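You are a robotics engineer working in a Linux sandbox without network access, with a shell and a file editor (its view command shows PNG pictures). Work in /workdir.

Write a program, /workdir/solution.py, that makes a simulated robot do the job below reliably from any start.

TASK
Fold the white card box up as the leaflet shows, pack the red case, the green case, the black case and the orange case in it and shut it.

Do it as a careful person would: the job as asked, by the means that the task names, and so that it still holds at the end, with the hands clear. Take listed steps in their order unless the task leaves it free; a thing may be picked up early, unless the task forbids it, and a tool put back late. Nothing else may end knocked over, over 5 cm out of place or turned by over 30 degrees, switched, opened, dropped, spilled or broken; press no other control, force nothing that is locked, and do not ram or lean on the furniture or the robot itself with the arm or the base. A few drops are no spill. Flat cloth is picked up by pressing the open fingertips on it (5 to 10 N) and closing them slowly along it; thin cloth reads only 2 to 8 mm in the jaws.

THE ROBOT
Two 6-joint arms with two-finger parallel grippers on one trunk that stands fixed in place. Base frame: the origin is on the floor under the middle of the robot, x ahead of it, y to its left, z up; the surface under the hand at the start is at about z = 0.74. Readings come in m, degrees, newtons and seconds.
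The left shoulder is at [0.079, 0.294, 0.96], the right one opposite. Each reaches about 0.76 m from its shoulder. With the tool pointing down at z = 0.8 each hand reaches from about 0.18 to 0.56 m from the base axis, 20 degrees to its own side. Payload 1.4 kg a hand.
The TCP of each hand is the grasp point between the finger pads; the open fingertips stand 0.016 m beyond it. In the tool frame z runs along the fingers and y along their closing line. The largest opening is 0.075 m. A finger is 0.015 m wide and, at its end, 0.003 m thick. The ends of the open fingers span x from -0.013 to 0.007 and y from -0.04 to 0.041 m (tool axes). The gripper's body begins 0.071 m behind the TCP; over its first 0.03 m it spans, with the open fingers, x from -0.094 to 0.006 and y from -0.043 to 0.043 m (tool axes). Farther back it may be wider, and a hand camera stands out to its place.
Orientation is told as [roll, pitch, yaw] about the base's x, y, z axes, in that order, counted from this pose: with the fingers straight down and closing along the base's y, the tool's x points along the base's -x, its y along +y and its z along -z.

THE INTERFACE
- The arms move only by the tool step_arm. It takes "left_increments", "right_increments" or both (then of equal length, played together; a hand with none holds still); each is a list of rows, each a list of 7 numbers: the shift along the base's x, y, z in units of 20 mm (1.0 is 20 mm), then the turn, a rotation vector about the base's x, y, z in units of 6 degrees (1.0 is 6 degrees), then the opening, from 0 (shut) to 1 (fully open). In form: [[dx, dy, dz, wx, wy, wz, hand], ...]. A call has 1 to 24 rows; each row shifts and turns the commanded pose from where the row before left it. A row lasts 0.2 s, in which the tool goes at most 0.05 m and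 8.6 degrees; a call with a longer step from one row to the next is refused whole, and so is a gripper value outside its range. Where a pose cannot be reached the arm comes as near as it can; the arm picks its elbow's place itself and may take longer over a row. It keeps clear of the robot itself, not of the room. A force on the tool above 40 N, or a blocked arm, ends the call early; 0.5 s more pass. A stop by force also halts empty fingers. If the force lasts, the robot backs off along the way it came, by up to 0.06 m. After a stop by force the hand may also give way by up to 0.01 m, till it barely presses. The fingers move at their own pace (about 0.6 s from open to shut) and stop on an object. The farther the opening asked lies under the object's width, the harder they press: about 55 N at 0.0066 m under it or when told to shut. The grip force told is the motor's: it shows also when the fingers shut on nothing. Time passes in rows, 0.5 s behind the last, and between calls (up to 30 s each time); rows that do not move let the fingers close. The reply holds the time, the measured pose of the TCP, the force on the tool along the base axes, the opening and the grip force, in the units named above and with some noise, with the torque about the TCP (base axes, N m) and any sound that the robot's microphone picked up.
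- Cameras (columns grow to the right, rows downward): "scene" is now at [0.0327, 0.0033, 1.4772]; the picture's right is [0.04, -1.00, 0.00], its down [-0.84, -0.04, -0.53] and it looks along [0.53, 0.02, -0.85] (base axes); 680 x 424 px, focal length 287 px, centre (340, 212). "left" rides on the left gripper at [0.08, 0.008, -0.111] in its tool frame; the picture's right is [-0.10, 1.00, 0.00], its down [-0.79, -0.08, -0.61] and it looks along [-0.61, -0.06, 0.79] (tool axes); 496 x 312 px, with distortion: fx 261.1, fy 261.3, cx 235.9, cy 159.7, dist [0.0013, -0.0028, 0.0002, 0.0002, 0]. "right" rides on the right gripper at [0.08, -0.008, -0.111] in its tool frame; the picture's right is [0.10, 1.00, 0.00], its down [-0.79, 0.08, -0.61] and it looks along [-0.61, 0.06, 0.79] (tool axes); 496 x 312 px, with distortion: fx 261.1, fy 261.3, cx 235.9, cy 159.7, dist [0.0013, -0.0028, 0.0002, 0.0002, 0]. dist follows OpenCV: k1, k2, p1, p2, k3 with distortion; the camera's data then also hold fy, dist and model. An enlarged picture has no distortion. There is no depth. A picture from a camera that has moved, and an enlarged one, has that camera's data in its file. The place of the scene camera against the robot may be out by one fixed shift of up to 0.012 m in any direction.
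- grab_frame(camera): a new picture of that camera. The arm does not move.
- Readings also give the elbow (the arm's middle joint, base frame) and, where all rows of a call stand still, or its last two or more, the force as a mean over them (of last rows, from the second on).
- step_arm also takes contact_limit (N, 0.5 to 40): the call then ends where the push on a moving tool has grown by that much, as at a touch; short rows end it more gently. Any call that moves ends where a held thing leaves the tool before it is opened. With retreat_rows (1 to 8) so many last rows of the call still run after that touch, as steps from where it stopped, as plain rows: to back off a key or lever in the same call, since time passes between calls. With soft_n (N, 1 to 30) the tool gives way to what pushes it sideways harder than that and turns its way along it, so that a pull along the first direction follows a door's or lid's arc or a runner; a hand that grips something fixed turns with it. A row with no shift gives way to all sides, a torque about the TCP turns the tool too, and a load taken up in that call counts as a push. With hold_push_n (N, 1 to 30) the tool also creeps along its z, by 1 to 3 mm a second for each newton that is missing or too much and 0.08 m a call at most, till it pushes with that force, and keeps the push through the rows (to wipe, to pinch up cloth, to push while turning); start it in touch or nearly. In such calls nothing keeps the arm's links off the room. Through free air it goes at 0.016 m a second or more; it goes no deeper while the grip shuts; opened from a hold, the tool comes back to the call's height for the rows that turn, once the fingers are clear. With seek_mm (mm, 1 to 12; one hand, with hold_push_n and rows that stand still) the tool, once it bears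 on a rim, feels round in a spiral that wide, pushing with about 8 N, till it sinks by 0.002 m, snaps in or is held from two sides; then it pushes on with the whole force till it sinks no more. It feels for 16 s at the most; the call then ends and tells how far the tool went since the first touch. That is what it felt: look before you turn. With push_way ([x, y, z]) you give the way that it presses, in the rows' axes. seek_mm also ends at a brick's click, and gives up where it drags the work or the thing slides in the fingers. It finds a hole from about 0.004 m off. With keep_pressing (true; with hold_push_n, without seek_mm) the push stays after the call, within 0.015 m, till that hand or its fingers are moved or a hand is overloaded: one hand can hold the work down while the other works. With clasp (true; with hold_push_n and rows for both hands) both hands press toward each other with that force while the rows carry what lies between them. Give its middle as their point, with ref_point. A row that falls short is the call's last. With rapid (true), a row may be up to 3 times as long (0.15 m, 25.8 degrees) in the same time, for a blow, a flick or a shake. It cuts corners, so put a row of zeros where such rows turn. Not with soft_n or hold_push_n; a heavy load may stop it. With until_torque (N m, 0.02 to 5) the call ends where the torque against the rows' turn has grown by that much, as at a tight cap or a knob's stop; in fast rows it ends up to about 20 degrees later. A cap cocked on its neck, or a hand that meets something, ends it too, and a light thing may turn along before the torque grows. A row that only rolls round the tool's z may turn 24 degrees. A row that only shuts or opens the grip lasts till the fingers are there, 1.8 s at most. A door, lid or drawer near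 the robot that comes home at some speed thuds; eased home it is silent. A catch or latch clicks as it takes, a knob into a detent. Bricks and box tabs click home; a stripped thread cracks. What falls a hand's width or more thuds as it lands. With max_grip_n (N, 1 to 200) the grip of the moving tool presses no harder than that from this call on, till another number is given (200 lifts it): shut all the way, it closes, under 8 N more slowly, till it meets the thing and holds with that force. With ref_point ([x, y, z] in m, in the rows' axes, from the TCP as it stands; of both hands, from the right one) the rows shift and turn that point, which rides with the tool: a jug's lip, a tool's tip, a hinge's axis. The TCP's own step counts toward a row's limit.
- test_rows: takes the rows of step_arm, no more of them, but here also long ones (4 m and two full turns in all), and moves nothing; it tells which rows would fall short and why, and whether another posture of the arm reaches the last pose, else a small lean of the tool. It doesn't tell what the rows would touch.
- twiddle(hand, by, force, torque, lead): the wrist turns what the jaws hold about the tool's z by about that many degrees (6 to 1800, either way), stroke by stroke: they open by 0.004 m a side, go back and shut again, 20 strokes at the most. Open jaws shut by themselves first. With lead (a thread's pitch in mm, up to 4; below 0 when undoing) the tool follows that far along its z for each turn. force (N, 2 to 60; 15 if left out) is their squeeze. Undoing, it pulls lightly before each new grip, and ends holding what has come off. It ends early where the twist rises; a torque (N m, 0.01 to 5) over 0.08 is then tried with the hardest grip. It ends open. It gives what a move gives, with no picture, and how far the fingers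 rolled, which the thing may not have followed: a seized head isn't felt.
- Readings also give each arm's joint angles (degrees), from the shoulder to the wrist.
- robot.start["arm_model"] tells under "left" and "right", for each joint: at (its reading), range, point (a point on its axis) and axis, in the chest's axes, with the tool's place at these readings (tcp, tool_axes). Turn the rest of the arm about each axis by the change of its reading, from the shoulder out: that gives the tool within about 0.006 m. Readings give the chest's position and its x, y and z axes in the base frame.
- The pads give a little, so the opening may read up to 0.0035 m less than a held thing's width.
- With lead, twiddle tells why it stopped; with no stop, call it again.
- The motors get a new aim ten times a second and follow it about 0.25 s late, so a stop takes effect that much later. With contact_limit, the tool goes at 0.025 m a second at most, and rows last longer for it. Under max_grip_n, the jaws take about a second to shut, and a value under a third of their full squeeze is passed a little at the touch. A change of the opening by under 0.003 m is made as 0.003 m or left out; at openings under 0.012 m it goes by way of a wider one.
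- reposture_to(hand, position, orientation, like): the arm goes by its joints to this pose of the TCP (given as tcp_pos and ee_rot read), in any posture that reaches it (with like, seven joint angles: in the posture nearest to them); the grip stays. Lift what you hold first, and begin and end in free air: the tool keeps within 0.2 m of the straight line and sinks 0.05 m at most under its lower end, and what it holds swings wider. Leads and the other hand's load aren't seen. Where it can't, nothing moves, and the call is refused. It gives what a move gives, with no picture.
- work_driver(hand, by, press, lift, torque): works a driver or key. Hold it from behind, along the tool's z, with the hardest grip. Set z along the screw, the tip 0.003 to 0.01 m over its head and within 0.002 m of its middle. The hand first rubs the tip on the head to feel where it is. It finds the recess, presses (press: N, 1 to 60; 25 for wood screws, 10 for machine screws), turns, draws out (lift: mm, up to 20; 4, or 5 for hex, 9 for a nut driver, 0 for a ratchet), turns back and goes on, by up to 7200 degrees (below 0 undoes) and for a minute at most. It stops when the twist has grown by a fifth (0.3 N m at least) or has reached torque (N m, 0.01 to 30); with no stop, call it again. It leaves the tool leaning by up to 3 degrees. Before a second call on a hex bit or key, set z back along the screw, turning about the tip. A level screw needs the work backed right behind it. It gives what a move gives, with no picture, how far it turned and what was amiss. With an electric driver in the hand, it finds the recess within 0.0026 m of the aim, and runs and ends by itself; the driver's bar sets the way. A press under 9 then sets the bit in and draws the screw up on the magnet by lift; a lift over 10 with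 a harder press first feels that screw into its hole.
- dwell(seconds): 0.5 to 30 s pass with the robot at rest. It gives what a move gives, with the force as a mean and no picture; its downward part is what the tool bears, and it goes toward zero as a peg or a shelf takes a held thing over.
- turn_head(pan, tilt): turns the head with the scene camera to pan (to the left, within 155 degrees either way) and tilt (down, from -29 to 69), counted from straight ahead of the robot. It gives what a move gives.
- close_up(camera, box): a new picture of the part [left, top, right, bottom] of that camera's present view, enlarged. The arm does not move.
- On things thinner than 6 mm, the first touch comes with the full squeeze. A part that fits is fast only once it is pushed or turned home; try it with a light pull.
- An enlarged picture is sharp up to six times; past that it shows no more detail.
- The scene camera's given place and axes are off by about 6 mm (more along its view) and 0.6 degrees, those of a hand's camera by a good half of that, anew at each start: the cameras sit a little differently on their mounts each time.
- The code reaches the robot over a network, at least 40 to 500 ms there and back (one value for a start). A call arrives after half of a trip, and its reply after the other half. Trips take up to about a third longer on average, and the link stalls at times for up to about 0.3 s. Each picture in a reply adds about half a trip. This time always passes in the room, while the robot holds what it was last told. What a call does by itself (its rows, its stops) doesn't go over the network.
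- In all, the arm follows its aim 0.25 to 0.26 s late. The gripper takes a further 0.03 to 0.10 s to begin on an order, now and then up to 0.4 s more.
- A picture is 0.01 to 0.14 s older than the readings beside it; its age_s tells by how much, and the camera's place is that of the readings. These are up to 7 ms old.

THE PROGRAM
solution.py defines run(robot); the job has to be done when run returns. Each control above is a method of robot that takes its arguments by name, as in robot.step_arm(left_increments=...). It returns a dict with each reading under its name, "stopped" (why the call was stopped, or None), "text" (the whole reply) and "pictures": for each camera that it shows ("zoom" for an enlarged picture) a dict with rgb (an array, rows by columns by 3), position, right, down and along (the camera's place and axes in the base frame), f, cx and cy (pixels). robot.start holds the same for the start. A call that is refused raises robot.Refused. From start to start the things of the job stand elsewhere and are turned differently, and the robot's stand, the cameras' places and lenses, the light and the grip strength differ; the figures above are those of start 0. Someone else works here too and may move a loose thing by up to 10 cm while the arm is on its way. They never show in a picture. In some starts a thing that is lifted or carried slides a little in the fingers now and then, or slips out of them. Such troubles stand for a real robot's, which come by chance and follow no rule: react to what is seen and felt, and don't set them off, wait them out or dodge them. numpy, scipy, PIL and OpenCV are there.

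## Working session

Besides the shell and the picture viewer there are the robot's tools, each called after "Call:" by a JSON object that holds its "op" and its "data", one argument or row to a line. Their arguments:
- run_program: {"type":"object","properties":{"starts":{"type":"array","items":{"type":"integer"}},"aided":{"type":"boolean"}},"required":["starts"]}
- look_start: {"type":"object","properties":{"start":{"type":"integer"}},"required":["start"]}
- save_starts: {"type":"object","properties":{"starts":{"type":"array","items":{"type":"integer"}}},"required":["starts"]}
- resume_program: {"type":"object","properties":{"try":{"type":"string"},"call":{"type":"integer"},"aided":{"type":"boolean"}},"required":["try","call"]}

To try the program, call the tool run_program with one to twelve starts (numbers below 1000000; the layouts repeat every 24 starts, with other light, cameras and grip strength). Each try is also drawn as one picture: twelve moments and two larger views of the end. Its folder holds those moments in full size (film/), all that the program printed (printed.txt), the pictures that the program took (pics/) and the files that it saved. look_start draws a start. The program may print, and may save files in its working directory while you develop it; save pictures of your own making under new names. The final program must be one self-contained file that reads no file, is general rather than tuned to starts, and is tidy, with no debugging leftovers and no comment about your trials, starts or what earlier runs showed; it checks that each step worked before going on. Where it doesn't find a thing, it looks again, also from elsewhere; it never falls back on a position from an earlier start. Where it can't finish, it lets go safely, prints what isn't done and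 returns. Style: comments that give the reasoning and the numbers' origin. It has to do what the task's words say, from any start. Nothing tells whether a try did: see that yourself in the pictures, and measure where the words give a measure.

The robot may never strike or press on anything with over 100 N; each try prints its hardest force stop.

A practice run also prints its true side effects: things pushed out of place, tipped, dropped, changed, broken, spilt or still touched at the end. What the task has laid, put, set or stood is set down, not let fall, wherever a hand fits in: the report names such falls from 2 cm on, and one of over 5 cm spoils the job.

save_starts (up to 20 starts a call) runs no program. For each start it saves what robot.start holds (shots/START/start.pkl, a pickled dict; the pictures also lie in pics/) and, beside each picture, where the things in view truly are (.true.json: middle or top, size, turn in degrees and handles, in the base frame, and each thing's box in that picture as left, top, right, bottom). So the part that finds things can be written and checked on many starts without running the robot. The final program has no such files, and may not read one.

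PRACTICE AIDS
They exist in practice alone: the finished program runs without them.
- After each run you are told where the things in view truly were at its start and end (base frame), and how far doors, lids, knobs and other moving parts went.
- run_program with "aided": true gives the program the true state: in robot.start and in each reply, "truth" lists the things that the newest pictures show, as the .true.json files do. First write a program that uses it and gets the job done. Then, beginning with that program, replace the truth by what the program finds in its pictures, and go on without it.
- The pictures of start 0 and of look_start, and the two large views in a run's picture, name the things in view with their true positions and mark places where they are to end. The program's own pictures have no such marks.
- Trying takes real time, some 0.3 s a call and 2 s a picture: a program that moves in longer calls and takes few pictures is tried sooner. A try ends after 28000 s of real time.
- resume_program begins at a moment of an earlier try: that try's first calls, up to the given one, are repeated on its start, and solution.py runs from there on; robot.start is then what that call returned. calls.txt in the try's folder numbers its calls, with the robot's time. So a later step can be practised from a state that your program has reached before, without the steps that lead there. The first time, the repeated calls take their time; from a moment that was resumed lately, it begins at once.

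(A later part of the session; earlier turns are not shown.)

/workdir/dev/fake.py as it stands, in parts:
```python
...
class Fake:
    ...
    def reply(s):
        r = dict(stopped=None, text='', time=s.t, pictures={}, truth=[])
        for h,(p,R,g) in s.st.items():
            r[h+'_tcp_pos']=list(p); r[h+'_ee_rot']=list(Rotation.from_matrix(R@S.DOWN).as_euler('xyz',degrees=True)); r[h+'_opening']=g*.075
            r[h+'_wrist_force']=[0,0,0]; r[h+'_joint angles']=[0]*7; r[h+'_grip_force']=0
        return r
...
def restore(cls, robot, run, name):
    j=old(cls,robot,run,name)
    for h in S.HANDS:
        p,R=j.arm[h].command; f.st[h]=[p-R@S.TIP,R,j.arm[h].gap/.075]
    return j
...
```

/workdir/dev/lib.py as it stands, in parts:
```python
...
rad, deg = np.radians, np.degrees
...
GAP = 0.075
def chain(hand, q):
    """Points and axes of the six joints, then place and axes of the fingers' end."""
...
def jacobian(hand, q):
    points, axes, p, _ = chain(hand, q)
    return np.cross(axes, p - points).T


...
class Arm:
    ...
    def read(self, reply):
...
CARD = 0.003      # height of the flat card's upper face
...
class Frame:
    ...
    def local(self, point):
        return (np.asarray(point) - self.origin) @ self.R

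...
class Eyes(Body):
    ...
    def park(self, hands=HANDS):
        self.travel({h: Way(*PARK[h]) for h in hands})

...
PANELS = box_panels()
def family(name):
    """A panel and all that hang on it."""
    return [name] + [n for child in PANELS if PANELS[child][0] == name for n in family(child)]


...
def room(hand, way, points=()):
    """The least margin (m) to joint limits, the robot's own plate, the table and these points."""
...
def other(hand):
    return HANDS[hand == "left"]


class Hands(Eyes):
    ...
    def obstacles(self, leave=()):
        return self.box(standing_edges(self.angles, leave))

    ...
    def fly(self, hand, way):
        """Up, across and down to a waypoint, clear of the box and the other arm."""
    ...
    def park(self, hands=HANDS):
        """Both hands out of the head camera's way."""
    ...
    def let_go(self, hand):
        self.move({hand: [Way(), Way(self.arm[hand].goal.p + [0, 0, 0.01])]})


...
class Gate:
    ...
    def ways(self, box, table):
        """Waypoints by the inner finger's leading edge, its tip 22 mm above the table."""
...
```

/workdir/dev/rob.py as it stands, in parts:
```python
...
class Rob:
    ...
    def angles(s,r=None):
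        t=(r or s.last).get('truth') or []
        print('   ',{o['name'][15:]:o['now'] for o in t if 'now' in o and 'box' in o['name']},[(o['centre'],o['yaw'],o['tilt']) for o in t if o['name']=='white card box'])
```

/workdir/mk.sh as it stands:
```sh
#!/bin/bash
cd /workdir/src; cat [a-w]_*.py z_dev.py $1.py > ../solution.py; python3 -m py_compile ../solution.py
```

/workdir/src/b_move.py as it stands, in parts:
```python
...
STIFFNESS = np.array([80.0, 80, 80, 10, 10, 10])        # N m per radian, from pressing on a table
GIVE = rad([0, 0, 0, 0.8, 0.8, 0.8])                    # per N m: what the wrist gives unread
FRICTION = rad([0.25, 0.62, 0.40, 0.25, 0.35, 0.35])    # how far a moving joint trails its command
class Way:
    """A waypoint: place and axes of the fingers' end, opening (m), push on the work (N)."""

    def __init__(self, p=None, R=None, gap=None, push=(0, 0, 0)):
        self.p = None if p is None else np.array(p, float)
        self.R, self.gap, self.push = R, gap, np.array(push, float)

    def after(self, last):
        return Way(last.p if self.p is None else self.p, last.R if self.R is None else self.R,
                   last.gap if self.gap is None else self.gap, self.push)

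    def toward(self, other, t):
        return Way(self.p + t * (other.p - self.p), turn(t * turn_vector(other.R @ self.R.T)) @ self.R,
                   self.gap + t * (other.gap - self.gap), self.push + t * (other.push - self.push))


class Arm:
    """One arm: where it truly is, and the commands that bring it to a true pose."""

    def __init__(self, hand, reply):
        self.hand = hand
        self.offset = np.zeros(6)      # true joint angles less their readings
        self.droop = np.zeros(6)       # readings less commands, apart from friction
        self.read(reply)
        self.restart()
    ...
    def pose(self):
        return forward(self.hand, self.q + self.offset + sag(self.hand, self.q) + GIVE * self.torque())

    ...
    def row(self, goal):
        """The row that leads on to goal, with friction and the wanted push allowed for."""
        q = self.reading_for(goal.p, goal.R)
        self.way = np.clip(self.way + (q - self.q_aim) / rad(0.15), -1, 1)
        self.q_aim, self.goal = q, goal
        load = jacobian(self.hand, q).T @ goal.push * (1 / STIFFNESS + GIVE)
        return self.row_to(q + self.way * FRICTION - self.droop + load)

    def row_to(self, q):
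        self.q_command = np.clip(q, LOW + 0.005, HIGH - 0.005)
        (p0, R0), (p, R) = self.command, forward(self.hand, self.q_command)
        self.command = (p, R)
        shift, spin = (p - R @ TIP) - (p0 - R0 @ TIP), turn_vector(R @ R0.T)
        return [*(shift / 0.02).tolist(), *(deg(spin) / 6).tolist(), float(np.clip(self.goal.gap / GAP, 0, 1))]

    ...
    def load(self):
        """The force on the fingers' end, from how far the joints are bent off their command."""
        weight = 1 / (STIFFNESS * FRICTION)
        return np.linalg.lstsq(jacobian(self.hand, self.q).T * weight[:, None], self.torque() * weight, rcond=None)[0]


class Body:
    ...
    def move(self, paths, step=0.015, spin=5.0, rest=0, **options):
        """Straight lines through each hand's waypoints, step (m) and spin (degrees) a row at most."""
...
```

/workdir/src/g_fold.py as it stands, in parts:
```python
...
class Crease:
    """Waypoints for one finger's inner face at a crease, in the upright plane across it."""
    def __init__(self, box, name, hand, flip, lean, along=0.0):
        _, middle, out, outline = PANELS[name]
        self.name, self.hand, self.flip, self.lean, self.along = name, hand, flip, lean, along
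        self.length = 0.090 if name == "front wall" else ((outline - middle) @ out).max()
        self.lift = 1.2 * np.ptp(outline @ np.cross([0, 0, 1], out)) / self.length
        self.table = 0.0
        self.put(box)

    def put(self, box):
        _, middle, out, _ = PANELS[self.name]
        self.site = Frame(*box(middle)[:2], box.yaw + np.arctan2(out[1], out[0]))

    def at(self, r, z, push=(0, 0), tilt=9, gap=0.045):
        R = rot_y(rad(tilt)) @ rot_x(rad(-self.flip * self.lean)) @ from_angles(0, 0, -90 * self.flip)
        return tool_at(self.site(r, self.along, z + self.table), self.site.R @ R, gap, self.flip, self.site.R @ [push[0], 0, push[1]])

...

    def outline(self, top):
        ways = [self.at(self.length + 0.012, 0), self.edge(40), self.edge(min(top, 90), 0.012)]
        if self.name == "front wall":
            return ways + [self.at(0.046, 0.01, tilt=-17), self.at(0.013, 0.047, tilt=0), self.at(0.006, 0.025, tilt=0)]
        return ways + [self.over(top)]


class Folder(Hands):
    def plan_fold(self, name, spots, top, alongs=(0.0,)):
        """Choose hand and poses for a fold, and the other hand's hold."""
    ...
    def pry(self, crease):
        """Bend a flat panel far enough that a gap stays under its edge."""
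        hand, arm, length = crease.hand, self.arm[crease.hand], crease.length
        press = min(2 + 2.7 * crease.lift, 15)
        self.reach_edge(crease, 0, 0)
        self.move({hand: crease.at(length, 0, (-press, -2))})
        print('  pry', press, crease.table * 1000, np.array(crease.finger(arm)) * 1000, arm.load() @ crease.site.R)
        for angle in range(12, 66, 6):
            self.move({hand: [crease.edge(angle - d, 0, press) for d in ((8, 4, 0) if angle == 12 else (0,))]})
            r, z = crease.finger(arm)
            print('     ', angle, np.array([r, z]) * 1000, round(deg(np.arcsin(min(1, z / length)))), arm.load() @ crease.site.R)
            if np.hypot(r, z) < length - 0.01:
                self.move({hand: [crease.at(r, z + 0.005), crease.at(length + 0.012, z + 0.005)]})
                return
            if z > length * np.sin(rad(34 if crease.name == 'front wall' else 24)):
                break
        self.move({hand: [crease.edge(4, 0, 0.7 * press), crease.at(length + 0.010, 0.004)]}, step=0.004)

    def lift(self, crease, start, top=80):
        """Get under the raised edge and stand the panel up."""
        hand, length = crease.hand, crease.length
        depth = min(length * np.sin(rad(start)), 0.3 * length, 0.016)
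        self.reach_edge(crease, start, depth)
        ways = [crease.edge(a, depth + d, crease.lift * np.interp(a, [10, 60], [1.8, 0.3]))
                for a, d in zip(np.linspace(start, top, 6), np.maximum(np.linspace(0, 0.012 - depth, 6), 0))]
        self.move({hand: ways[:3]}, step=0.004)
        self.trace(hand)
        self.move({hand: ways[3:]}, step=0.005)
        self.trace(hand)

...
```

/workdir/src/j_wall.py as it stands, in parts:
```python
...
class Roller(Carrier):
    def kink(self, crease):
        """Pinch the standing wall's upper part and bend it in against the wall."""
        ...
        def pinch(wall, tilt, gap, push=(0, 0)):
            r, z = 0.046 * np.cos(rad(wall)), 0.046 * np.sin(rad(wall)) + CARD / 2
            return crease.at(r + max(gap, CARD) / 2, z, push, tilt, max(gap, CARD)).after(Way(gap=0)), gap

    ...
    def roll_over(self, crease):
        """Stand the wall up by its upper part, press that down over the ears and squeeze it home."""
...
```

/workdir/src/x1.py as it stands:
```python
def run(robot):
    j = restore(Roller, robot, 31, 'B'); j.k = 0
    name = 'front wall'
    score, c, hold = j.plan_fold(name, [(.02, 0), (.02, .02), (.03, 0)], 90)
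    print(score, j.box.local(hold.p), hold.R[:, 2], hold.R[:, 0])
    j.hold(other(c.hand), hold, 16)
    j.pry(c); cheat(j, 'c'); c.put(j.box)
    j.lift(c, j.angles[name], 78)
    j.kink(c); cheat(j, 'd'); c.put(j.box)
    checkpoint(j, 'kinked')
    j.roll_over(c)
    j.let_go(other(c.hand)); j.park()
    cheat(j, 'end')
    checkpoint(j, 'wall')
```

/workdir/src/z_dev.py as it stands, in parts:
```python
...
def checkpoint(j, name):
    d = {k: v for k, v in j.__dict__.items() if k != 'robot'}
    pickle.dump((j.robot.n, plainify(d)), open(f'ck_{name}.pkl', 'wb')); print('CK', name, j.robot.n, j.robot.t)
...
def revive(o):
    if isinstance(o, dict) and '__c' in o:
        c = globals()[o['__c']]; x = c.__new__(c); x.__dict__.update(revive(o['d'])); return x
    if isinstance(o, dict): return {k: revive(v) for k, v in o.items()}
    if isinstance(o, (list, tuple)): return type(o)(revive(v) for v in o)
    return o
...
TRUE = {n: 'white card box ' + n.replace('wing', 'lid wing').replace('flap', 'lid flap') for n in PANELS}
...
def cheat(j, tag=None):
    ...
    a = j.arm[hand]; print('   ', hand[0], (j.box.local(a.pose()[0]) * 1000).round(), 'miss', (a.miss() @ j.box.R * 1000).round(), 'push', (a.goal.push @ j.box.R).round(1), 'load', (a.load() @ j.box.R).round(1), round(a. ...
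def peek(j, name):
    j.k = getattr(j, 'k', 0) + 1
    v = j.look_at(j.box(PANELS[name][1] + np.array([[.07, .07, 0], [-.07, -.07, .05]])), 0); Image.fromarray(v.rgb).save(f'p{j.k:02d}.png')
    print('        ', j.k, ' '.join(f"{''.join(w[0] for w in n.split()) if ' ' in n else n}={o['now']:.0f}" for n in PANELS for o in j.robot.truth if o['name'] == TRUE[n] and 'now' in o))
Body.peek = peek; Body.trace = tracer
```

Call:
{"op": "resume_program", "data": {
  "try": "031_start11",
  "call": 197,
  "aided": true
}}

```text
start 11: the program ran to its end; ended at 479 s after 57 calls; force stops 0; side effects: none; picture: runs/033_start11/film.png
truly, at the start (base frame, m): white card box middle [0.408, -0.022, 0.741], turned -95.0 degrees; red case middle [0.374, 0.252, 0.749], turned 41.0 degrees; white card box inside top [0.41, -0.022, 0.743], turned -95.0 degrees; green case middle [0.328, 0.166, 0.749], turned -9.0 degrees; black case middle [0.371, -0.205, 0.749], turned 134.0 degrees; orange case middle [0.516, -0.233, 0.749], turned -113.0 degrees; white card box left front ear middle [0.332, 0.093, 0.741], turned to -0.0 degrees (shut 90.0, open 0.0); white card box left side middle [0.417, 0.086, 0.741], turned to 0.0 degrees (shut 90.0, open 0.0); white card box wall top middle [0.3, -0.013, 0.741], turned to -0.0 degrees (shut 90.0, open 0.0); white card box right front ear middle [0.315, -0.123, 0.741], turned to -0.0 degrees (shut 90.0, open 0.0); white card box front wall middle [0.325, -0.015, 0.741], turned to -0.0 degrees (shut 90.0, open 0.0); white card box inner wall middle [0.276, -0.011, 0.741], turned to 0.0 degrees (shut 90.0, open 0.0); white card box right side middle [0.4, -0.13, 0.741], turned to 0.0 degrees (shut 90.0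, open 0.0); white card box left back ear middle [0.499, 0.079, 0.741], turned to 0.0 degrees (shut 90.0, open 0.0); slim brass core middle [0.34, -0.33, 0.751], turned -90.0 degrees; white card box back wall middle [0.491, -0.028, 0.741], turned to -0.0 degrees (shut 90.0, open 0.0)
truly, at the end (base frame, m): white card box middle [0.362, -0.005, 0.742], turned -2.0 degrees; red case middle [0.408, 0.354, 0.749], turned -1.0 degrees; white card box inside top [0.363, -0.003, 0.743], turned -2.0 degrees; green case middle [0.329, 0.357, 0.749], turned -1.0 degrees; black case middle [0.269, -0.268, 0.749], turned -1.0 degrees; orange case middle [0.516, -0.233, 0.749], turned -113.0 degrees; stout brass core middle [0.34, -0.39, 0.751], turned -90.0 degrees; slim brass core middle [0.34, -0.33, 0.751], turned -90.0 degrees; pressure plate middle [0.325, -0.5, 0.744], turned -90.0 degrees; yellow mould half middle [0.43, -0.36, 0.748], turned -90.0 degrees; white card box lid flap middle [0.37, 0.23, 0.741], turned to 0.0 degrees (shut 90.0, open 0.0); mould clamp middle [0.46, -0.5, 0.776], turned -90.0 degrees; thumb nut middle [0.34, -0.615, 0.747], turned -90.0 degrees; white card box left lid wing middle [0.27, 0.162, 0.742], turned to 0.6 degrees (shut 90.0, open 0.0); brass sprue bush middle [0.52, -0.36, 0.762], turned -90.0 degrees; bush block middle [0.52, -0.36, 0.75], turned -90.0 degrees
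truly, parts that move: white card box left front ear turns from 90 (shut) to 0 (open) degrees: -0 at the start, -0 to 74.1 on the way, 74.1 at the end; white card box left side turns from 90 (shut) to 0 (open) degrees: 0 at the start, 0 to 73.4 on the way, 73.4 at the end; white card box wall top turns from 90 (shut) to 0 (open) degrees: -0 at the start, -0.1 to 14.8 on the way, 1 at the end; white card box right front ear turns from 90 (shut) to 0 (open) degrees: -0 at the start, -0 to 77.3 on the way, 77.3 at the end; white card box front wall turns from 90 (shut) to 0 (open) degrees: -0 at the start, -0 to 13.7 on the way, -0 at the end; white card box inner wall turns from 90 (shut) to 0 (open) degrees: 0 at the start, -0.9 to 13.4 on the way, 0.6 at the end; white card box right side turns from 90 (shut) to 0 (open) degrees: 0 at the start, 0 to 68.7 on the way, 68.7 at the end; white card box left back ear turns from 90 (shut) to 0 (open) degrees: 0 at the start, 0 to 80.6 on the way, 80.6 at the end
d [ 0.4 -0.  -1. ] 0.0
         1 fw=0 wt=1 iw=1 bw=0 ls=73 lfe=74 lbe=81 rs=69 rfe=77 rbe=80
    r [-105.   -1.    4.] miss [ 2. -1. -3.] push [ 0.  0. -2.] load [0.3 0.  1.7] 0.0
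         2 fw=-0 wt=1 iw=1 bw=0 ls=73 lfe=74 lbe=81 rs=69 rfe=77 rbe=80
         3 fw=-0 wt=1 iw=1 bw=0 ls=73 lfe=74 lbe=81 rs=69 rfe=77 rbe=80
> d 444 (0.3665, -0.0010, 88.2 deg) 0 ls=73 lfe=74 rs=69 rfe=77 rbe=80 wt=1 iw=1 lbe=81 lw=1
CK kinked 225 444.4
    r [-118.    0.   61.] miss [3. 0. 0.] push [ 0.5 -0.   0. ] load [ 0.1  0.1 -0.3] 43.9
         4 fw=-0 wt=1 iw=1 bw=0 ls=73 lfe=74 lbe=81 rs=69 rfe=77 rbe=80
    r [-93.  -2.  65.] miss [ 9. -2. -1.] push [ 1.3 -0.  -0.3] load [-0.2  0.1  0.4] 43.9
         5 fw=-0 wt=1 iw=1 bw=0 ls=73 lfe=74 lbe=81 rs=69 rfe=77 rbe=80
    r [-69.  -3.  63.] miss [11. -3. -2.] push [ 1.7 -0.  -1.3] load [-0.1 -0.   0.2] 43.9
         6 fw=-0 wt=1 iw=1 bw=0 ls=73 lfe=74 lbe=81 rs=69 rfe=77 rbe=80
    r [-53.  -1.  51.] miss [ 8. -1. -6.] push [ 1.3 -0.  -2.8] load [ 0.2  0.2 -0.6] 43.9
         7 fw=-0 wt=1 iw=1 bw=0 ls=73 lfe=74 lbe=81 rs=69 rfe=77 rbe=80
    r [-50.  -1.  34.] miss [  2.  -1. -12.] push [ 0.5 -0.  -5. ] load [0.4 0.1 0.4] 43.9
         8 fw=-0 wt=1 iw=1 bw=0 ls=73 lfe=74 lbe=81 rs=69 rfe=77 rbe=80
    r [-53.   1.  21.] miss [ -2.   1. -14.] push [ 0.  0. -6.] load [ 0.5  0.2 -0.8] 41.0
         9 fw=-0 wt=1 iw=1 bw=0 ls=73 lfe=74 lbe=81 rs=69 rfe=77 rbe=80
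    r [-54.   2.  11.] miss [ -3.   2. -15.] push [ 0.  0. -6.] load [ 0.5  0.3 -1.5] 33.8
         10 fw=-0 wt=1 iw=1 bw=0 ls=73 lfe=74 lbe=81 rs=69 rfe=77 rbe=80
    r [-54.   3.   7.] miss [ -3.   3. -13.] push [ 0.  0. -5.] load [ 0.3  0.4 -1.1] 25.9
         11 fw=-0 wt=1 iw=1 bw=0 ls=73 lfe=74 lbe=81 rs=69 rfe=77 rbe=80
    r [-57.   1.   7.] miss [ -3.   1. -11.] push [ 0.  0. -3.] load [ 0.1  0.2 -1.4] 19.1
         12 fw=-0 wt=1 iw=1 bw=0 ls=73 lfe=74 lbe=81 rs=69 rfe=77 rbe=80
    r [-59.   0.   8.] miss [-2.  0. -8.] push [ 0.  0. -2.] load [ 0.1  0.1 -0.8] 14.0
         13 fw=-0 wt=1 iw=1 bw=0 ls=73 lfe=74 lbe=81 rs=69 rfe=77 rbe=80
    r [-60.   0.  10.] miss [-2.  0. -7.] push [ 0.  0. -2.] load [ 0.1  0.  -0.5] 4.7
         14 fw=-0 wt=1 iw=1 bw=0 ls=73 lfe=74 lbe=81 rs=69 rfe=77 rbe=80
    r [-58.  -1.  14.] miss [-0. -1. -3.] push [0. 0. 0.] load [ 0.2 -0.  -1. ] 19.8
         15 fw=-0 wt=1 iw=1 bw=0 ls=73 lfe=74 lbe=81 rs=69 rfe=77 rbe=80
> end 479 (0.3661, -0.0012, 88.3 deg) 0 ls=73 lfe=74 rs=69 rfe=77 rbe=80 wt=1 iw=1 lbe=81 lw=1
CK wall 254 478.9
```

```bash
cd /workdir; head -14 runs/033_start11/printed.txt | cut -c1-160
```

```text
0.023978017967515954 [0.02 0.01 0.  ] [ 0.17 -0.57 -0.8 ] [-0.98  0.   -0.21]
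  pry 8.264 -1.4387576108052524 [91.72  0.57] [ 8.86 -0.09  2.54]
      12 [90.   18.55] 12 [ 8.91  0.09 -0.16]
      18 [87.88 26.47] 17 [8.79 0.05 0.39]
      24 [84.01 34.96] 23 [ 8.74 -0.03  1.5 ]
      30 [79.83 42.19] 28 [ 8.37 -0.01  1.92]
      36 [37.98 52.43] 36 [ 1.46 -0.34 -0.82]
> c 419 (0.3667, -0.0010, 88.2 deg) 0 ls=73 lfe=74 rs=69 rfe=77 rbe=80 fw=1 iw=-1 lbe=81 lw=1
    r [-96.  -7.  49.] miss [20. -7.  5.] push [ 3.4 -0.   0.4] load [-0.2 -0.2 -0.3] 44.6
    r [-45.  -3.  81.] miss [13. -3.  3.] push [ 2.1 -0.  -0.3] load [-0.  -0.   0.5] 44.6
    r [-71.   0.  43.] miss [-0.  0. -2.] push [0. 0. 0.] load [ 0.4 -0.  -1. ] 0.0
         1 fw=0 wt=1 iw=1 bw=0 ls=73 lfe=74 lbe=81 rs=69 rfe=77 rbe=80
    r [-105.   -1.    4.] miss [ 2. -1. -3.] push [ 0.  0. -2.] load [0.3 0.  1.7] 0.0
         2 fw=-0 wt=1 iw=1 bw=0 ls=73 lfe=74 lbe=81 rs=69 rfe=77 rbe=80
```

```bash
cd /workdir; python3 - <<'E'
p='src/g_fold.py'; s=open(p).read()
s=s.replace('''self.length = 0.090 if name == "front wall" else ((outline - middle) @ out).max()''','''self.length = max(((PANELS[n][3] - middle) @ out).max() for n in family(name))''')
s=s.replace("np.sin(rad(34 if crease.name == 'front wall' else 24))","np.sin(rad(36 if crease.name == 'wall top' else 25))")
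s=s.replace('''        if self.name == "front wall":''','''        if top < 50:
            return ways[:2]
        if self.name == "front wall":''')
open(p,'w').write(s)
open('src/x1.py','w').write('''def run(robot):
    j = restore(Roller, robot, 31, 'B'); j.k = 0
    for name, spots in (('left wing', [(.173, .02), (.173, 0)]), ('flap', [(.175, 0), (.16, 0)]), ('wall top', [(-.078, 0), (-.072, 0)])):
        score, c, hold = j.plan_fold(name, spots, 40)
        print(name, round(score, 3), c and (c.hand, c.flip, c.lean, j.box.local(hold.p), hold.R[:, 2]))
        if score < 0: continue
        j.hold(other(c.hand), hold, 24)
        j.pry(c); j.let_go(other(c.hand)); j.park(); cheat(j, name)
    checkpoint(j, 'pried')
    name = 'front wall'
    score, c, hold = j.plan_fold(name, [(.02, 0), (.02, .02), (.03, 0)], 90)
    j.hold(other(c.hand), hold, 16)
    j.lift(c, (j.angles['wall top'] + j.angles['inner wall']) / 2, 78)
    j.kink(c); cheat(j, 'd'); c.put(j.box)
    checkpoint(j, 'kinked')
''')
E
./mk.sh x1 && python3 dev/fake.py | grep -v '^ '
```

```text
left wing 0.027 ('left', -1, 0, array([0.18, 0.02, 0.  ]), array([-0.14,  0.58, -0.8 ]))
flap 0.026 ('left', 1, 0, array([ 0.16, -0.01,  0.  ]), array([ 0.43,  0.41, -0.8 ]))
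wall top 0.026 ('right', -1, 0, array([-0.07,  0.  ,  0.  ]), array([ 0.29, -0.5 , -0.82]))
CK pried 233 101.80000000000001
CK kinked 246 138.1
```

Call:
{"op": "resume_program", "data": {
  "try": "031_start11",
  "call": 197,
  "aided": true
}}

```text
start 11: the program crashed; ended at 417 s after 8 calls; force stops 0; side effects: order box lid is still touched; order box left dust is still touched; picture: runs/034_start11/film.png
truly, at the start (base frame, m): white card box middle [0.408, -0.022, 0.741], turned -95.0 degrees; red case middle [0.374, 0.252, 0.749], turned 41.0 degrees; white card box inside top [0.41, -0.022, 0.743], turned -95.0 degrees; green case middle [0.328, 0.166, 0.749], turned -9.0 degrees; black case middle [0.371, -0.205, 0.749], turned 134.0 degrees; orange case middle [0.516, -0.233, 0.749], turned -113.0 degrees; white card box left front ear middle [0.332, 0.093, 0.741], turned to -0.0 degrees (shut 90.0, open 0.0); white card box left side middle [0.417, 0.086, 0.741], turned to 0.0 degrees (shut 90.0, open 0.0); white card box wall top middle [0.3, -0.013, 0.741], turned to -0.0 degrees (shut 90.0, open 0.0); white card box right front ear middle [0.315, -0.123, 0.741], turned to -0.0 degrees (shut 90.0, open 0.0); white card box front wall middle [0.325, -0.015, 0.741], turned to -0.0 degrees (shut 90.0, open 0.0); white card box inner wall middle [0.276, -0.011, 0.741], turned to 0.0 degrees (shut 90.0, open 0.0); white card box right side middle [0.4, -0.13, 0.741], turned to 0.0 degrees (shut 90.0, open 0.0); white card box left back ear middle [0.499, 0.079, 0.741], turned to 0.0 degrees (shut 90.0, open 0.0); slim brass core middle [0.34, -0.33, 0.751], turned -90.0 degrees; white card box back wall middle [0.491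, -0.028, 0.741], turned to -0.0 degrees (shut 90.0, open 0.0)
truly, at the end (base frame, m): white card box middle [0.363, -0.005, 0.742], turned -2.0 degrees; red case middle [0.408, 0.354, 0.749], turned -1.0 degrees; white card box inside top [0.363, -0.003, 0.743], turned -2.0 degrees; green case middle [0.329, 0.357, 0.749], turned -1.0 degrees; orange case middle [0.516, -0.233, 0.749], turned -113.0 degrees; white card box left lid wing middle [0.271, 0.162, 0.742], turned to 0.2 degrees (shut 90.0, open 0.0); white card box lid middle [0.368, 0.156, 0.741], turned to 0.0 degrees (shut 90.0, open 0.0); white card box lid flap middle [0.371, 0.23, 0.741], turned to 0.1 degrees (shut 90.0, open 0.0); white card box back wall middle [0.365, 0.078, 0.741], turned to -0.0 degrees (shut 90.0, open 0.0); white card box right lid wing middle [0.466, 0.155, 0.741], turned to 0.0 degrees (shut 90.0, open 0.0); white card box left back ear middle [0.295, 0.06, 0.769], turned to 80.6 degrees (shut 90.0, open 0.0); white card box right back ear middle [0.437, 0.055, 0.77], turned to 79.7 degrees (shut 90.0, open 0.0); white card box left side middle [0.27, -0.002, 0.762], turned to 73.4 degrees (shut 90.0, open 0.0); white card box right side middle [0.457, -0.008, 0.762], turned to 68.7 degrees (shut 90.0, open 0.0); white card box left front ear middle [0.293, -0.068, 0.77], turned to 74.1 degrees (shut 90.0, open 0.0); white card box right front ear middle [0.43, -0.072, 0.771], turned to 77.3 degrees (shut 90.0, open 0.0)
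truly, parts that move: white card box left front ear turns from 90 (shut) to 0 (open) degrees: -0 at the start, -0 to 74.1 on the way, 74.1 at the end; white card box left side turns from 90 (shut) to 0 (open) degrees: 0 at the start, 0 to 73.4 on the way, 73.4 at the end; white card box wall top turns from 90 (shut) to 0 (open) degrees: -0 at the start, -0 to -0 on the way, 0 at the end; white card box right front ear turns from 90 (shut) to 0 (open) degrees: -0 at the start, -0 to 77.3 on the way, 77.3 at the end; white card box front wall turns from 90 (shut) to 0 (open) degrees: -0 at the start, -0 to 0.2 on the way, 0.2 at the end; white card box inner wall turns from 90 (shut) to 0 (open) degrees: 0 at the start, 0 to 0 on the way, 0 at the end; white card box right side turns from 90 (shut) to 0 (open) degrees: 0 at the start, 0 to 68.7 on the way, 68.7 at the end; white card box left back ear turns from 90 (shut) to 0 (open) degrees: 0 at the start, 0 to 80.6 on the way, 80.6 at the end
left wing 0.027 ('left', -1, 0, array([0.18, 0.02, 0.  ]), array([-0.14,  0.58, -0.8 ]))
Traceback (most recent call last):
  File "solution.py", line 1173, in run
    j.pry(c); j.let_go(other(c.hand)); j.park(); cheat(j, name)
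    ~~~~~^^^
  File "solution.py", line 879, in pry
    self.move({hand: crease.at(length, 0, (-press, -2))})
    ~~~~~~~~~^^^^^^^^^^^^^^^^^^^^^^^^^^^^^^^^^^^^^^^^^^^^
  File "solution.py", line 260, in move
    self.send({h: [self.arm[h].row(g) for g in goals[h] + goals[h][-1:] * rest] for h in paths}, **options)
    ~~~~~~~~~^^^^^^^^^^^^^^^^^^^^^^^^^^^^^^^^^^^^^^^^^^^^^^^^^^^^^^^^^^^^^^^^^^^^^^^^^^^^^^^^^^^^^^^^^^^^^^
  File "solution.py", line 240, in send
    raise Trouble(f"a move was cut short: {reply['stopped'] or short[0]}")
<run_path>.Trouble: a move was cut short: left hand out of reach, approached as far as the arm can: row 3 (row 3: the arm would meet the other arm; short by 0.02 m and 4.0 degrees)
```

```bash
cd /workdir; python3 - <<'E'
p='src/b_move.py'; s=open(p).read()
s=s.replace('''    def __init__(self, p=None, R=None, gap=None, push=(0, 0, 0)):
        self.p = None if p is None else np.array(p, float)
        self.R, self.gap, self.push = R, gap, np.array(push, float)
''','''    def __init__(self, p=None, R=None, gap=None, push=(0, 0, 0), twist=(0, 0, 0)):
        self.p = None if p is None else np.array(p, float)
        self.R, self.gap, self.push, self.twist = R, gap, np.array(push, float), np.array(twist, float)
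''')
s=s.replace("last.gap if self.gap is None else self.gap, self.push)","last.gap if self.gap is None else self.gap, self.push, self.twist)")
s=s.replace("self.push + t * (other.push - self.push))","self.push + t * (other.push - self.push),\n                   self.twist + t * (other.twist - self.twist))")
s=s.replace('''        load = jacobian(self.hand, q).T @ goal.push * (1 / STIFFNESS + GIVE)
        return self.row_to(q + self.way * FRICTION - self.droop + load)''','''        return self.row_to(q + self.way * FRICTION - self.droop + bending(self.hand, q, goal))''')
s=s.replace('''class Arm:''','''def bending(hand, q, way):
    """How far the command must lie beyond the joints for the push and twist of a waypoint."""
    points, axes, p, _ = chain(hand, q)
    return (np.cross(axes, p - points) @ way.push + axes @ way.twist) * (1 / STIFFNESS + GIVE)


class Arm:''')
open(p,'w').write(s)
p='src/z_dev.py'; s=open(p).read()
s=s.replace("x.__dict__.update(revive(o['d'])); return x","x.__dict__.update(revive(o['d'])); o['__c'] == 'Way' and x.__dict__.setdefault('twist', np.zeros(3)); return x")
open(p,'w').write(s)
p='src/g_fold.py'; s=open(p).read()
s=s.replace('''    def outline(self, top):''','''    def pinch(self, angle, press=0.0, lift=0.0, slack=0.0, span=0.066):
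        """One fingertip presses on the panel before the crease, the other is at the edge, slack short of it."""
        inner = np.array([self.length - span, CARD])
        outer = self.length * np.array([np.cos(rad(angle)), np.sin(rad(angle))]) + [slack, 0]
        line = outer - inner
        way = self.at(*outer, (0, -press), -deg(np.arctan2(line[1], line[0])), np.linalg.norm(line))
        way.twist = self.site.R @ [0, -(press / 2 + lift) * line[0], 0]
        return way

    def outline(self, top):''')
s=s.replace('''    def lift(self''','''    def pinch_up(self, crease, press, grip, top):
        hand, arm = crease.hand, self.arm[crease.hand]
        def show(tag):
            p, R = arm.pose(); y = R[:, 1] * crease.flip * arm.gap / 2
            print('    ', tag, (crease.site.local(p + y)[::2] * 1000).round(1), (crease.site.local(p - y)[::2] * 1000).round(1), round(arm.gap * 1000, 1), self.reply[hand + '_grip_force'], arm.force, arm.load() @ crease.site.R)
        first = crease.pinch(0, slack=0.007)
        self.fly(hand, Way(first.p + [0, 0, 0.012], first.R, first.gap))
        self.move({hand: [first, crease.pinch(0, press, -4, 0.007)]}, step=0.004)
        show('down')
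        def shut(way): way.gap = 0.0; return way
        arm.goal.gap = 0.0
        self.move({hand: shut(crease.pinch(0, press, -3))}, rest=4, max_grip_n=grip)
        show('shut')
        try:
            for part in ((0, 10, 18), (top - 8, top)):
                self.move({hand: [shut(crease.pinch(a, press, crease.lift * max(0, 1 - a / 35))) for a in part]}, spin=3)
                show(part[-1]); self.peek(crease.name)
            self.move({hand: [shut(crease.pinch(10, press, 0))]}, spin=3)
        except Trouble as e: print(e)
        self.move({hand: Way(gap=GAP, push=(0, 0, -3))})
        self.move({hand: Way(arm.goal.p + [0, 0, 0.02])})

    def lift(self''')
open(p,'w').write(s)
open('src/x1.py','w').write('''def run(robot):
    j = restore(Roller, robot, 31, 'B'); j.k = 0
    for name, hand, flip, press, grip, top in (('left wing', 'left', -1, 22, 9, 35), ('flap', 'left', 1, 27, 12, 35), ('wall top', 'right', -1, 27, 12, 45), ('right wing', 'left', 1, 22, 9, 35)):
        c = Crease(j.box, name, hand, flip, 0)
        m = [round(room(hand, c.pinch(a), j.obstacles(family(name))), 3) for a in (0, top)]
        print(name, m)
        if min(m) < 0: continue
        j.pinch_up(c, press, grip, top); j.park(); cheat(j, name)
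    checkpoint(j, 'pried')
''')
E
./mk.sh x1 && python3 dev/fake.py | grep -v '^ '
```

```text
left wing [np.float64(0.037), np.float64(0.038)]
flap [np.float64(0.038), np.float64(0.044)]
wall top [np.float64(-0.001), np.float64(0.006)]
right wing [np.float64(0.034), np.float64(0.036)]
CK pried 226 71.10000000000001
```

```bash
cd /workdir; sed -i "s/c = Crease(j.box, name, hand, flip, 0)/c = Crease(j.box, name, hand, flip, 0, -.016 * (name == 'wall top'))/" src/x1.py; ./mk.sh x1 && python3 dev/fake.py | grep -v '^ '
```

```text
left wing [np.float64(0.037), np.float64(0.038)]
flap [np.float64(0.038), np.float64(0.044)]
wall top [np.float64(0.01), np.float64(0.014)]
right wing [np.float64(0.034), np.float64(0.036)]
CK pried 235 94.80000000000001
```

Call:
{"op": "resume_program", "data": {
  "try": "031_start11",
  "call": 197,
  "aided": true
}}

```text
start 11: the program ran to its end; ended at 498 s after 50 calls; force stops 0; side effects: none; picture: runs/035_start11/film.png
truly, at the start (base frame, m): white card box middle [0.408, -0.022, 0.741], turned -95.0 degrees; red case middle [0.374, 0.252, 0.749], turned 41.0 degrees; white card box inside top [0.41, -0.022, 0.743], turned -95.0 degrees; green case middle [0.328, 0.166, 0.749], turned -9.0 degrees; black case middle [0.371, -0.205, 0.749], turned 134.0 degrees; orange case middle [0.516, -0.233, 0.749], turned -113.0 degrees; white card box left front ear middle [0.332, 0.093, 0.741], turned to -0.0 degrees (shut 90.0, open 0.0); white card box left side middle [0.417, 0.086, 0.741], turned to 0.0 degrees (shut 90.0, open 0.0); white card box wall top middle [0.3, -0.013, 0.741], turned to -0.0 degrees (shut 90.0, open 0.0); white card box right front ear middle [0.315, -0.123, 0.741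], turned to -0.0 degrees (shut 90.0, open 0.0); white card box front wall middle [0.325, -0.015, 0.741], turned to -0.0 degrees (shut 90.0, open 0.0); white card box inner wall middle [0.276, -0.011, 0.741], turned to 0.0 degrees (shut 90.0, open 0.0); white card box right side middle [0.4, -0.13, 0.741], turned to 0.0 degrees (shut 90.0, open 0.0); white card box left back ear middle [0.499, 0.079, 0.741], turned to 0.0 degrees (shut 90.0, open 0.0); slim brass core middle [0.34, -0.33, 0.751], turned -90.0 degrees; white card box back wall middle [0.491, -0.028, 0.741], turned to -0.0 degrees (shut 90.0, open 0.0)
truly, at the end (base frame, m): white card box middle [0.356, 0.025, 0.742], turned 0.0 degrees; red case middle [0.408, 0.354, 0.749], turned -1.0 degrees; white card box inside top [0.356, 0.026, 0.743], turned 0.0 degrees; green case middle [0.329, 0.357, 0.749], turned -1.0 degrees; black case middle [0.269, -0.268, 0.749], turned -1.0 degrees; orange case middle [0.516, -0.233, 0.749], turned -113.0 degrees; stout brass core middle [0.34, -0.39, 0.751], turned -90.0 degrees; slim brass core middle [0.34, -0.33, 0.751], turned -90.0 degrees; pressure plate middle [0.325, -0.5, 0.744], turned -90.0 degrees; white card box lid flap middle [0.356, 0.259, 0.743], turned to 6.3 degrees (shut 90.0, open 0.0); yellow mould half middle [0.43, -0.36, 0.748], turned -90.0 degrees; white card box left lid wing middle [0.258, 0.189, 0.743], turned to 4.9 degrees (shut 90.0, open 0.0); mould clamp middle [0.46, -0.5, 0.776], turned -90.0 degrees; thumb nut middle [0.34, -0.615, 0.747], turned -90.0 degrees; white card box lid middle [0.356, 0.186, 0.742], turned to 0.0 degrees (shut 90.0, open 0.0); brass sprue bush middle [0.52, -0.36, 0.762], turned -90.0 degrees
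truly, parts that move: white card box left front ear turns from 90 (shut) to 0 (open) degrees: -0 at the start, -0 to 73.9 on the way, 73.9 at the end; white card box left side turns from 90 (shut) to 0 (open) degrees: 0 at the start, 0 to 73.4 on the way, 73.4 at the end; white card box wall top turns from 90 (shut) to 0 (open) degrees: -0 at the start, -0 to 17.9 on the way, 3.2 at the end; white card box right front ear turns from 90 (shut) to 0 (open) degrees: -0 at the start, -0 to 77 on the way, 77 at the end; white card box front wall turns from 90 (shut) to 0 (open) degrees: -0 at the start, -0.1 to -0 on the way, -0 at the end; white card box inner wall turns from 90 (shut) to 0 (open) degrees: 0 at the start, 0 to 30 on the way, 9 at the end; white card box right side turns from 90 (shut) to 0 (open) degrees: 0 at the start, 0 to 68.5 on the way, 68.5 at the end; white card box left back ear turns from 90 (shut) to 0 (open) degrees: 0 at the start, 0 to 80.6 on the way, 80.4 at the end
left wing [np.float64(0.037), np.float64(0.038)]
     down [43.2 -1.5] [-29.2   0.7] 72.4 0.1 [ 0.3  0.8 23.3] [-2.45 -0.54 21.59]
     shut [36.1 -1.2] [-29.4   1. ] 65.5 6.6 [ 0.9  2.3 21.9] [-2.51 -0.61 22.11]
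     18 [35.5  9.8] [-25.5   1.2] 61.6 9.0 [-0.2  0.  20.3] [-3.4  -0.53 23.02]
         1 bw=-0 lid=0 flap=0 ls=73 lbe=81 lw=18 rbe=80 rw=0
     35 [11.8 11.3] [-23.3   1.7] 36.4 0.0 [-0.1  1.  20.7] [-2.71 -0.95 20.86]
         2 bw=-0 lid=0 flap=0 ls=73 lbe=81 lw=6 rbe=80 rw=0
> left wing 421 (0.3581, 0.0018, 91.3 deg) 0 ls=75 lfe=72 rs=68 rfe=72 rbe=72 lbe=72 lw=5
flap [np.float64(0.038), np.float64(0.044)]
     down [42.5 -3.1] [-32.4  -0.6] 74.9 0.0 [ 0.4 -0.2 26.5] [-3.79  0.56 25.91]
     shut [37.3 -3.2] [-32.8  -0.7] 70.2 7.5 [-0.3 -1.4 26. ] [-3.7   0.5  26.65]
     18 [34.1  7.7] [-32.1  -0.1] 66.6 11.3 [ 0.6  1.5 27.3] [-5.1   0.94 25.86]
         3 bw=-0 lid=0 flap=16 lbe=81 lw=5 rbe=80 rw=0
     35 [10.8 11.3] [-30.4   0.8] 42.5 0.0 [-1.   0.4 25.1] [-4.15  1.34 25.07]
         4 bw=-0 lid=0 flap=6 ls=73 lbe=81 lw=5 rbe=80 rw=0
> flap 445 (0.3581, 0.0278, 90.3 deg) 0 ls=75 lfe=72 rs=68 rfe=72 rbe=72 lbe=72 flap=6 lw=5
wall top [np.float64(0.01), np.float64(0.014)]
     down [54.8 -2.6] [-17.9   0.1] 72.7 0.1 [ 0.5  0.3 28.7] [-3.78 -0.8  26.25]
     shut [47.5 -1.7] [-19.4   1.4] 67.0 12.2 [-0.3  0.8 25.7] [-3.61 -0.64 28.25]
     18 [47.  13.8] [-16.    1.9] 64.1 11.7 [-2.  -1.5 27.4] [-4.42 -1.07 27.43]
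         5 fw=-0 wt=10 iw=10 bw=-0 ls=73 lfe=74 lbe=80 rs=68 rfe=77 rbe=79
     45 [38.5 36.1] [-10.5   6.4] 57.2 7.7 [-1.6 -1.4 28.2] [-1.41 -1.56 25.6 ]
         6 fw=-0 wt=18 iw=30 bw=-0 ls=73 lfe=74 lbe=80 rs=68 rfe=77 rbe=79
> wall top 472 (0.3581, 0.0278, 90.3 deg) 0 ls=75 lfe=72 rs=68 rfe=72 rbe=72 lbe=72 flap=6 lw=5
right wing [np.float64(0.034), np.float64(0.036)]
     down [37.4 -4.6] [-37.3  -0.1] 74.9 0.0 [-2.6  1.  21.7] [-2.26  0.04 21.56]
     shut [29.4 -3.7] [-36.4   0.3] 65.9 12.1 [ 1.4  0.7 20. ] [-2.28  0.02 20.91]
     18 [29.3  6.2] [-35.6  -0.3] 65.2 6.9 [ 1.  -0.2 19.8] [-3.13 -0.16 19.78]
         7 bw=-0 lid=0 flap=6 lbe=80 lw=5 rs=68 rbe=79 rw=17
     35 [12.1 10.9] [-33.8  -0.2] 47.2 0.1 [-0.1 -0.3 17.1] [-1.91 -0.34 18.64]
         8 bw=-0 lid=0 flap=6 lbe=80 lw=5 rs=68 rbe=79 rw=2
> right wing 497 (0.3601, 0.0288, 90.3 deg) 0 ls=75 lfe=72 rs=68 rfe=72 rbe=72 lbe=72 flap=6 lw=5
CK pried 247 497.4
```

```bash
cd /workdir; cat > src/x1.py <<'E'
def run(robot):
    j = restore(Roller, robot, 35, 'pried'); j.k = 0
    name = 'front wall'
    score, c, hold = j.plan_fold(name, [(.02, 0), (.02, .02), (.03, 0)], 90)
    j.hold(other(c.hand), hold, 16)
    j.lift(c, 5.6, 78)
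    j.kink(c); cheat(j, 'd'); c.put(j.box)
    checkpoint(j, 'kinked')
    j.roll_over(c)
    j.let_go(other(c.hand)); j.park()
    cheat(j, 'end')
    checkpoint(j, 'wall')
E
python3 - <<'E'
p='/workdir/src/z_dev.py'; s=open(p).read()
s=s.replace("def peek(j, name):","def peek(j, name, only=None):").replace("for n in PANELS for o in j.robot.truth if o['name'] == TRUE[n] and 'now' in o))\nBody","for n in PANELS for o in j.robot.truth if o['name'] == TRUE[n] and 'now' in o and (abs(o['now']) > .5)))\nBody")
open(p,'w').write(s)
E
./mk.sh x1 && python3 dev/fake.py | grep -v '^ '
```

```text
CK kinked 259 34.0
CK wall 275 63.199999999999996
```

Call:
{"op": "resume_program", "data": {
  "try": "035_start11",
  "call": 247,
  "aided": true
}}

```text
start 11: the program ran to its end; ended at 569 s after 45 calls; force stops 0; side effects: none; picture: runs/036_start11/film.png
truly, at the start (base frame, m): white card box middle [0.408, -0.022, 0.741], turned -95.0 degrees; red case middle [0.374, 0.252, 0.749], turned 41.0 degrees; white card box inside top [0.41, -0.022, 0.743], turned -95.0 degrees; green case middle [0.328, 0.166, 0.749], turned -9.0 degrees; black case middle [0.371, -0.205, 0.749], turned 134.0 degrees; orange case middle [0.516, -0.233, 0.749], turned -113.0 degrees; white card box left front ear middle [0.332, 0.093, 0.741], turned to -0.0 degrees (shut 90.0, open 0.0); white card box left side middle [0.417, 0.086, 0.741], turned to 0.0 degrees (shut 90.0, open 0.0); white card box wall top middle [0.3, -0.013, 0.741], turned to -0.0 degrees (shut 90.0, open 0.0); white card box right front ear middle [0.315, -0.123, 0.741], turned to -0.0 degrees (shut 90.0, open 0.0); white card box front wall middle [0.325, -0.015, 0.741], turned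 to -0.0 degrees (shut 90.0, open 0.0); white card box inner wall middle [0.276, -0.011, 0.741], turned to 0.0 degrees (shut 90.0, open 0.0); white card box right side middle [0.4, -0.13, 0.741], turned to 0.0 degrees (shut 90.0, open 0.0); white card box left back ear middle [0.499, 0.079, 0.741], turned to 0.0 degrees (shut 90.0, open 0.0); slim brass core middle [0.34, -0.33, 0.751], turned -90.0 degrees; white card box back wall middle [0.491, -0.028, 0.741], turned to -0.0 degrees (shut 90.0, open 0.0)
truly, at the end (base frame, m): white card box middle [0.356, 0.025, 0.742], turned 0.0 degrees; red case middle [0.408, 0.354, 0.749], turned -1.0 degrees; white card box inside top [0.356, 0.026, 0.743], turned 0.0 degrees; green case middle [0.329, 0.357, 0.749], turned -1.0 degrees; black case middle [0.269, -0.268, 0.749], turned -1.0 degrees; orange case middle [0.516, -0.233, 0.749], turned -113.0 degrees; stout brass core middle [0.34, -0.39, 0.751], turned -90.0 degrees; slim brass core middle [0.34, -0.33, 0.751], turned -90.0 degrees; pressure plate middle [0.325, -0.5, 0.744], turned -90.0 degrees; white card box lid flap middle [0.356, 0.259, 0.743], turned to 6.3 degrees (shut 90.0, open 0.0); yellow mould half middle [0.43, -0.36, 0.748], turned -90.0 degrees; white card box left lid wing middle [0.258, 0.189, 0.743], turned to 4.9 degrees (shut 90.0, open 0.0); mould clamp middle [0.46, -0.5, 0.776], turned -90.0 degrees; thumb nut middle [0.34, -0.615, 0.747], turned -90.0 degrees; white card box lid middle [0.356, 0.186, 0.742], turned to -0.0 degrees (shut 90.0, open 0.0); brass sprue bush middle [0.52, -0.36, 0.762], turned -90.0 degrees
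truly, parts that move: white card box left front ear turns from 90 (shut) to 0 (open) degrees: -0 at the start, -0 to 77.2 on the way, 74.3 at the end; white card box left side turns from 90 (shut) to 0 (open) degrees: 0 at the start, 0 to 73.4 on the way, 69.9 at the end; white card box wall top turns from 90 (shut) to 0 (open) degrees: -0 at the start, -0 to 77.7 on the way, 39.5 at the end; white card box right front ear turns from 90 (shut) to 0 (open) degrees: -0 at the start, -0 to 77.2 on the way, 77.2 at the end; white card box front wall turns from 90 (shut) to 0 (open) degrees: -0 at the start, -0.1 to 61 on the way, 19.8 at the end; white card box inner wall turns from 90 (shut) to 0 (open) degrees: 0 at the start, 0 to 30 on the way, 12.2 at the end; white card box right side turns from 90 (shut) to 0 (open) degrees: 0 at the start, 0 to 68.5 on the way, 68.3 at the end; white card box left back ear turns from 90 (shut) to 0 (open) degrees: 0 at the start, 0 to 80.6 on the way, 80.4 at the end
-2.] push [0. 0. 0.] load [-1.8 -0.2  0.4] 2.5
         1 fw=61 wt=9 iw=14 ls=70 lfe=77 lbe=80 rs=68 rfe=77 rbe=79
    r [-105.    2.   12.] miss [2. 2. 5.] push [ 0.  0. -2.] load [0.7 0.3 4.3] 2.5
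         2 fw=8 wt=78 iw=22 ls=70 lfe=74 lbe=80 rs=68 rfe=77 rbe=79
         3 fw=25 wt=40 iw=13 ls=70 lfe=74 lbe=80 rs=68 rfe=77 rbe=79
> d 534 (0.3597, 0.0286, 90.2 deg) 0 ls=70 lfe=74 rs=68 rfe=77 rbe=79 fw=25 wt=40 iw=13 lbe=80 flap=6 lw=5
CK kinked 263 533.6
    r [-120.    3.   60.] miss [ 1.  3. -1.] push [ 0.5 -0.   0. ] load [-0.4  0.4  0.4] 43.9
         4 fw=20 wt=40 iw=12 ls=70 lfe=74 lbe=80 rs=68 rfe=77 rbe=79
    r [-93.  -2.  64.] miss [ 8. -2. -2.] push [ 1.3 -0.  -0.3] load [ 0.   0.1 -0.3] 43.9
         5 fw=20 wt=40 iw=12 ls=70 lfe=74 lbe=80 rs=68 rfe=77 rbe=79
    r [-68.  -2.  62.] miss [11. -2. -3.] push [ 1.7 -0.  -1.3] load [-0.2  0.1  0.9] 43.9
         6 fw=20 wt=40 iw=12 ls=70 lfe=74 lbe=80 rs=68 rfe=77 rbe=79
    r [-54.  -0.  50.] miss [ 8. -0. -7.] push [ 1.3 -0.  -2.8] load [ 0.1  0.3 -0.1] 43.9
         7 fw=20 wt=40 iw=12 ls=70 lfe=74 lbe=80 rs=68 rfe=77 rbe=79
    r [-50.   1.  33.] miss [  2.   1. -14.] push [ 0.5 -0.  -5. ] load [ 0.6  0.3 -0.7] 43.9
         8 fw=20 wt=40 iw=12 ls=70 lfe=74 lbe=80 rs=68 rfe=77 rbe=79
    r [-54.   2.  20.] miss [ -3.   2. -16.] push [ 0.  0. -6.] load [0.4 0.4 0.3] 41.0
         9 fw=20 wt=40 iw=12 ls=70 lfe=74 lbe=80 rs=68 rfe=77 rbe=79
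    r [-54.   2.  10.] miss [ -3.   2. -16.] push [ 0.  0. -6.] load [0.4 0.3 0.1] 33.8
         10 fw=20 wt=40 iw=12 ls=70 lfe=74 lbe=80 rs=68 rfe=77 rbe=79
    r [-53.   2.   8.] miss [ -3.   2. -13.] push [ 0.  0. -5.] load [0.3 0.3 0.4] 25.9
         11 fw=20 wt=40 iw=12 ls=70 lfe=74 lbe=80 rs=68 rfe=77 rbe=79
    r [-56.   1.   6.] miss [ -2.   1. -12.] push [ 0.  0. -3.] load [ 0.1  0.2 -0.7] 19.4
         12 fw=20 wt=40 iw=12 ls=70 lfe=74 lbe=80 rs=68 rfe=77 rbe=79
    r [-58.   1.   8.] miss [-1.  1. -9.] push [ 0.  0. -2.] load [ 0.1  0.2 -0.2] 14.4
         13 fw=20 wt=40 iw=12 ls=70 lfe=74 lbe=80 rs=68 rfe=77 rbe=79
    r [-60.   1.   9.] miss [-2.  1. -8.] push [ 0.  0. -2.] load [ 0.1  0.1 -0.1] 4.7
         14 fw=20 wt=40 iw=12 ls=70 lfe=74 lbe=80 rs=68 rfe=77 rbe=79
    r [-60.   0.  13.] miss [-2.  0. -4.] push [0. 0. 0.] load [ 0.1  0.1 -0.7] 19.8
         15 fw=20 wt=40 iw=12 ls=70 lfe=74 lbe=80 rs=68 rfe=77 rbe=79
> end 569 (0.3601, 0.0288, 90.3 deg) 0 ls=70 lfe=74 rs=68 rfe=77 rbe=79 fw=25 wt=40 iw=13 lbe=80 flap=6 lw=5
CK wall 292 568.8
```

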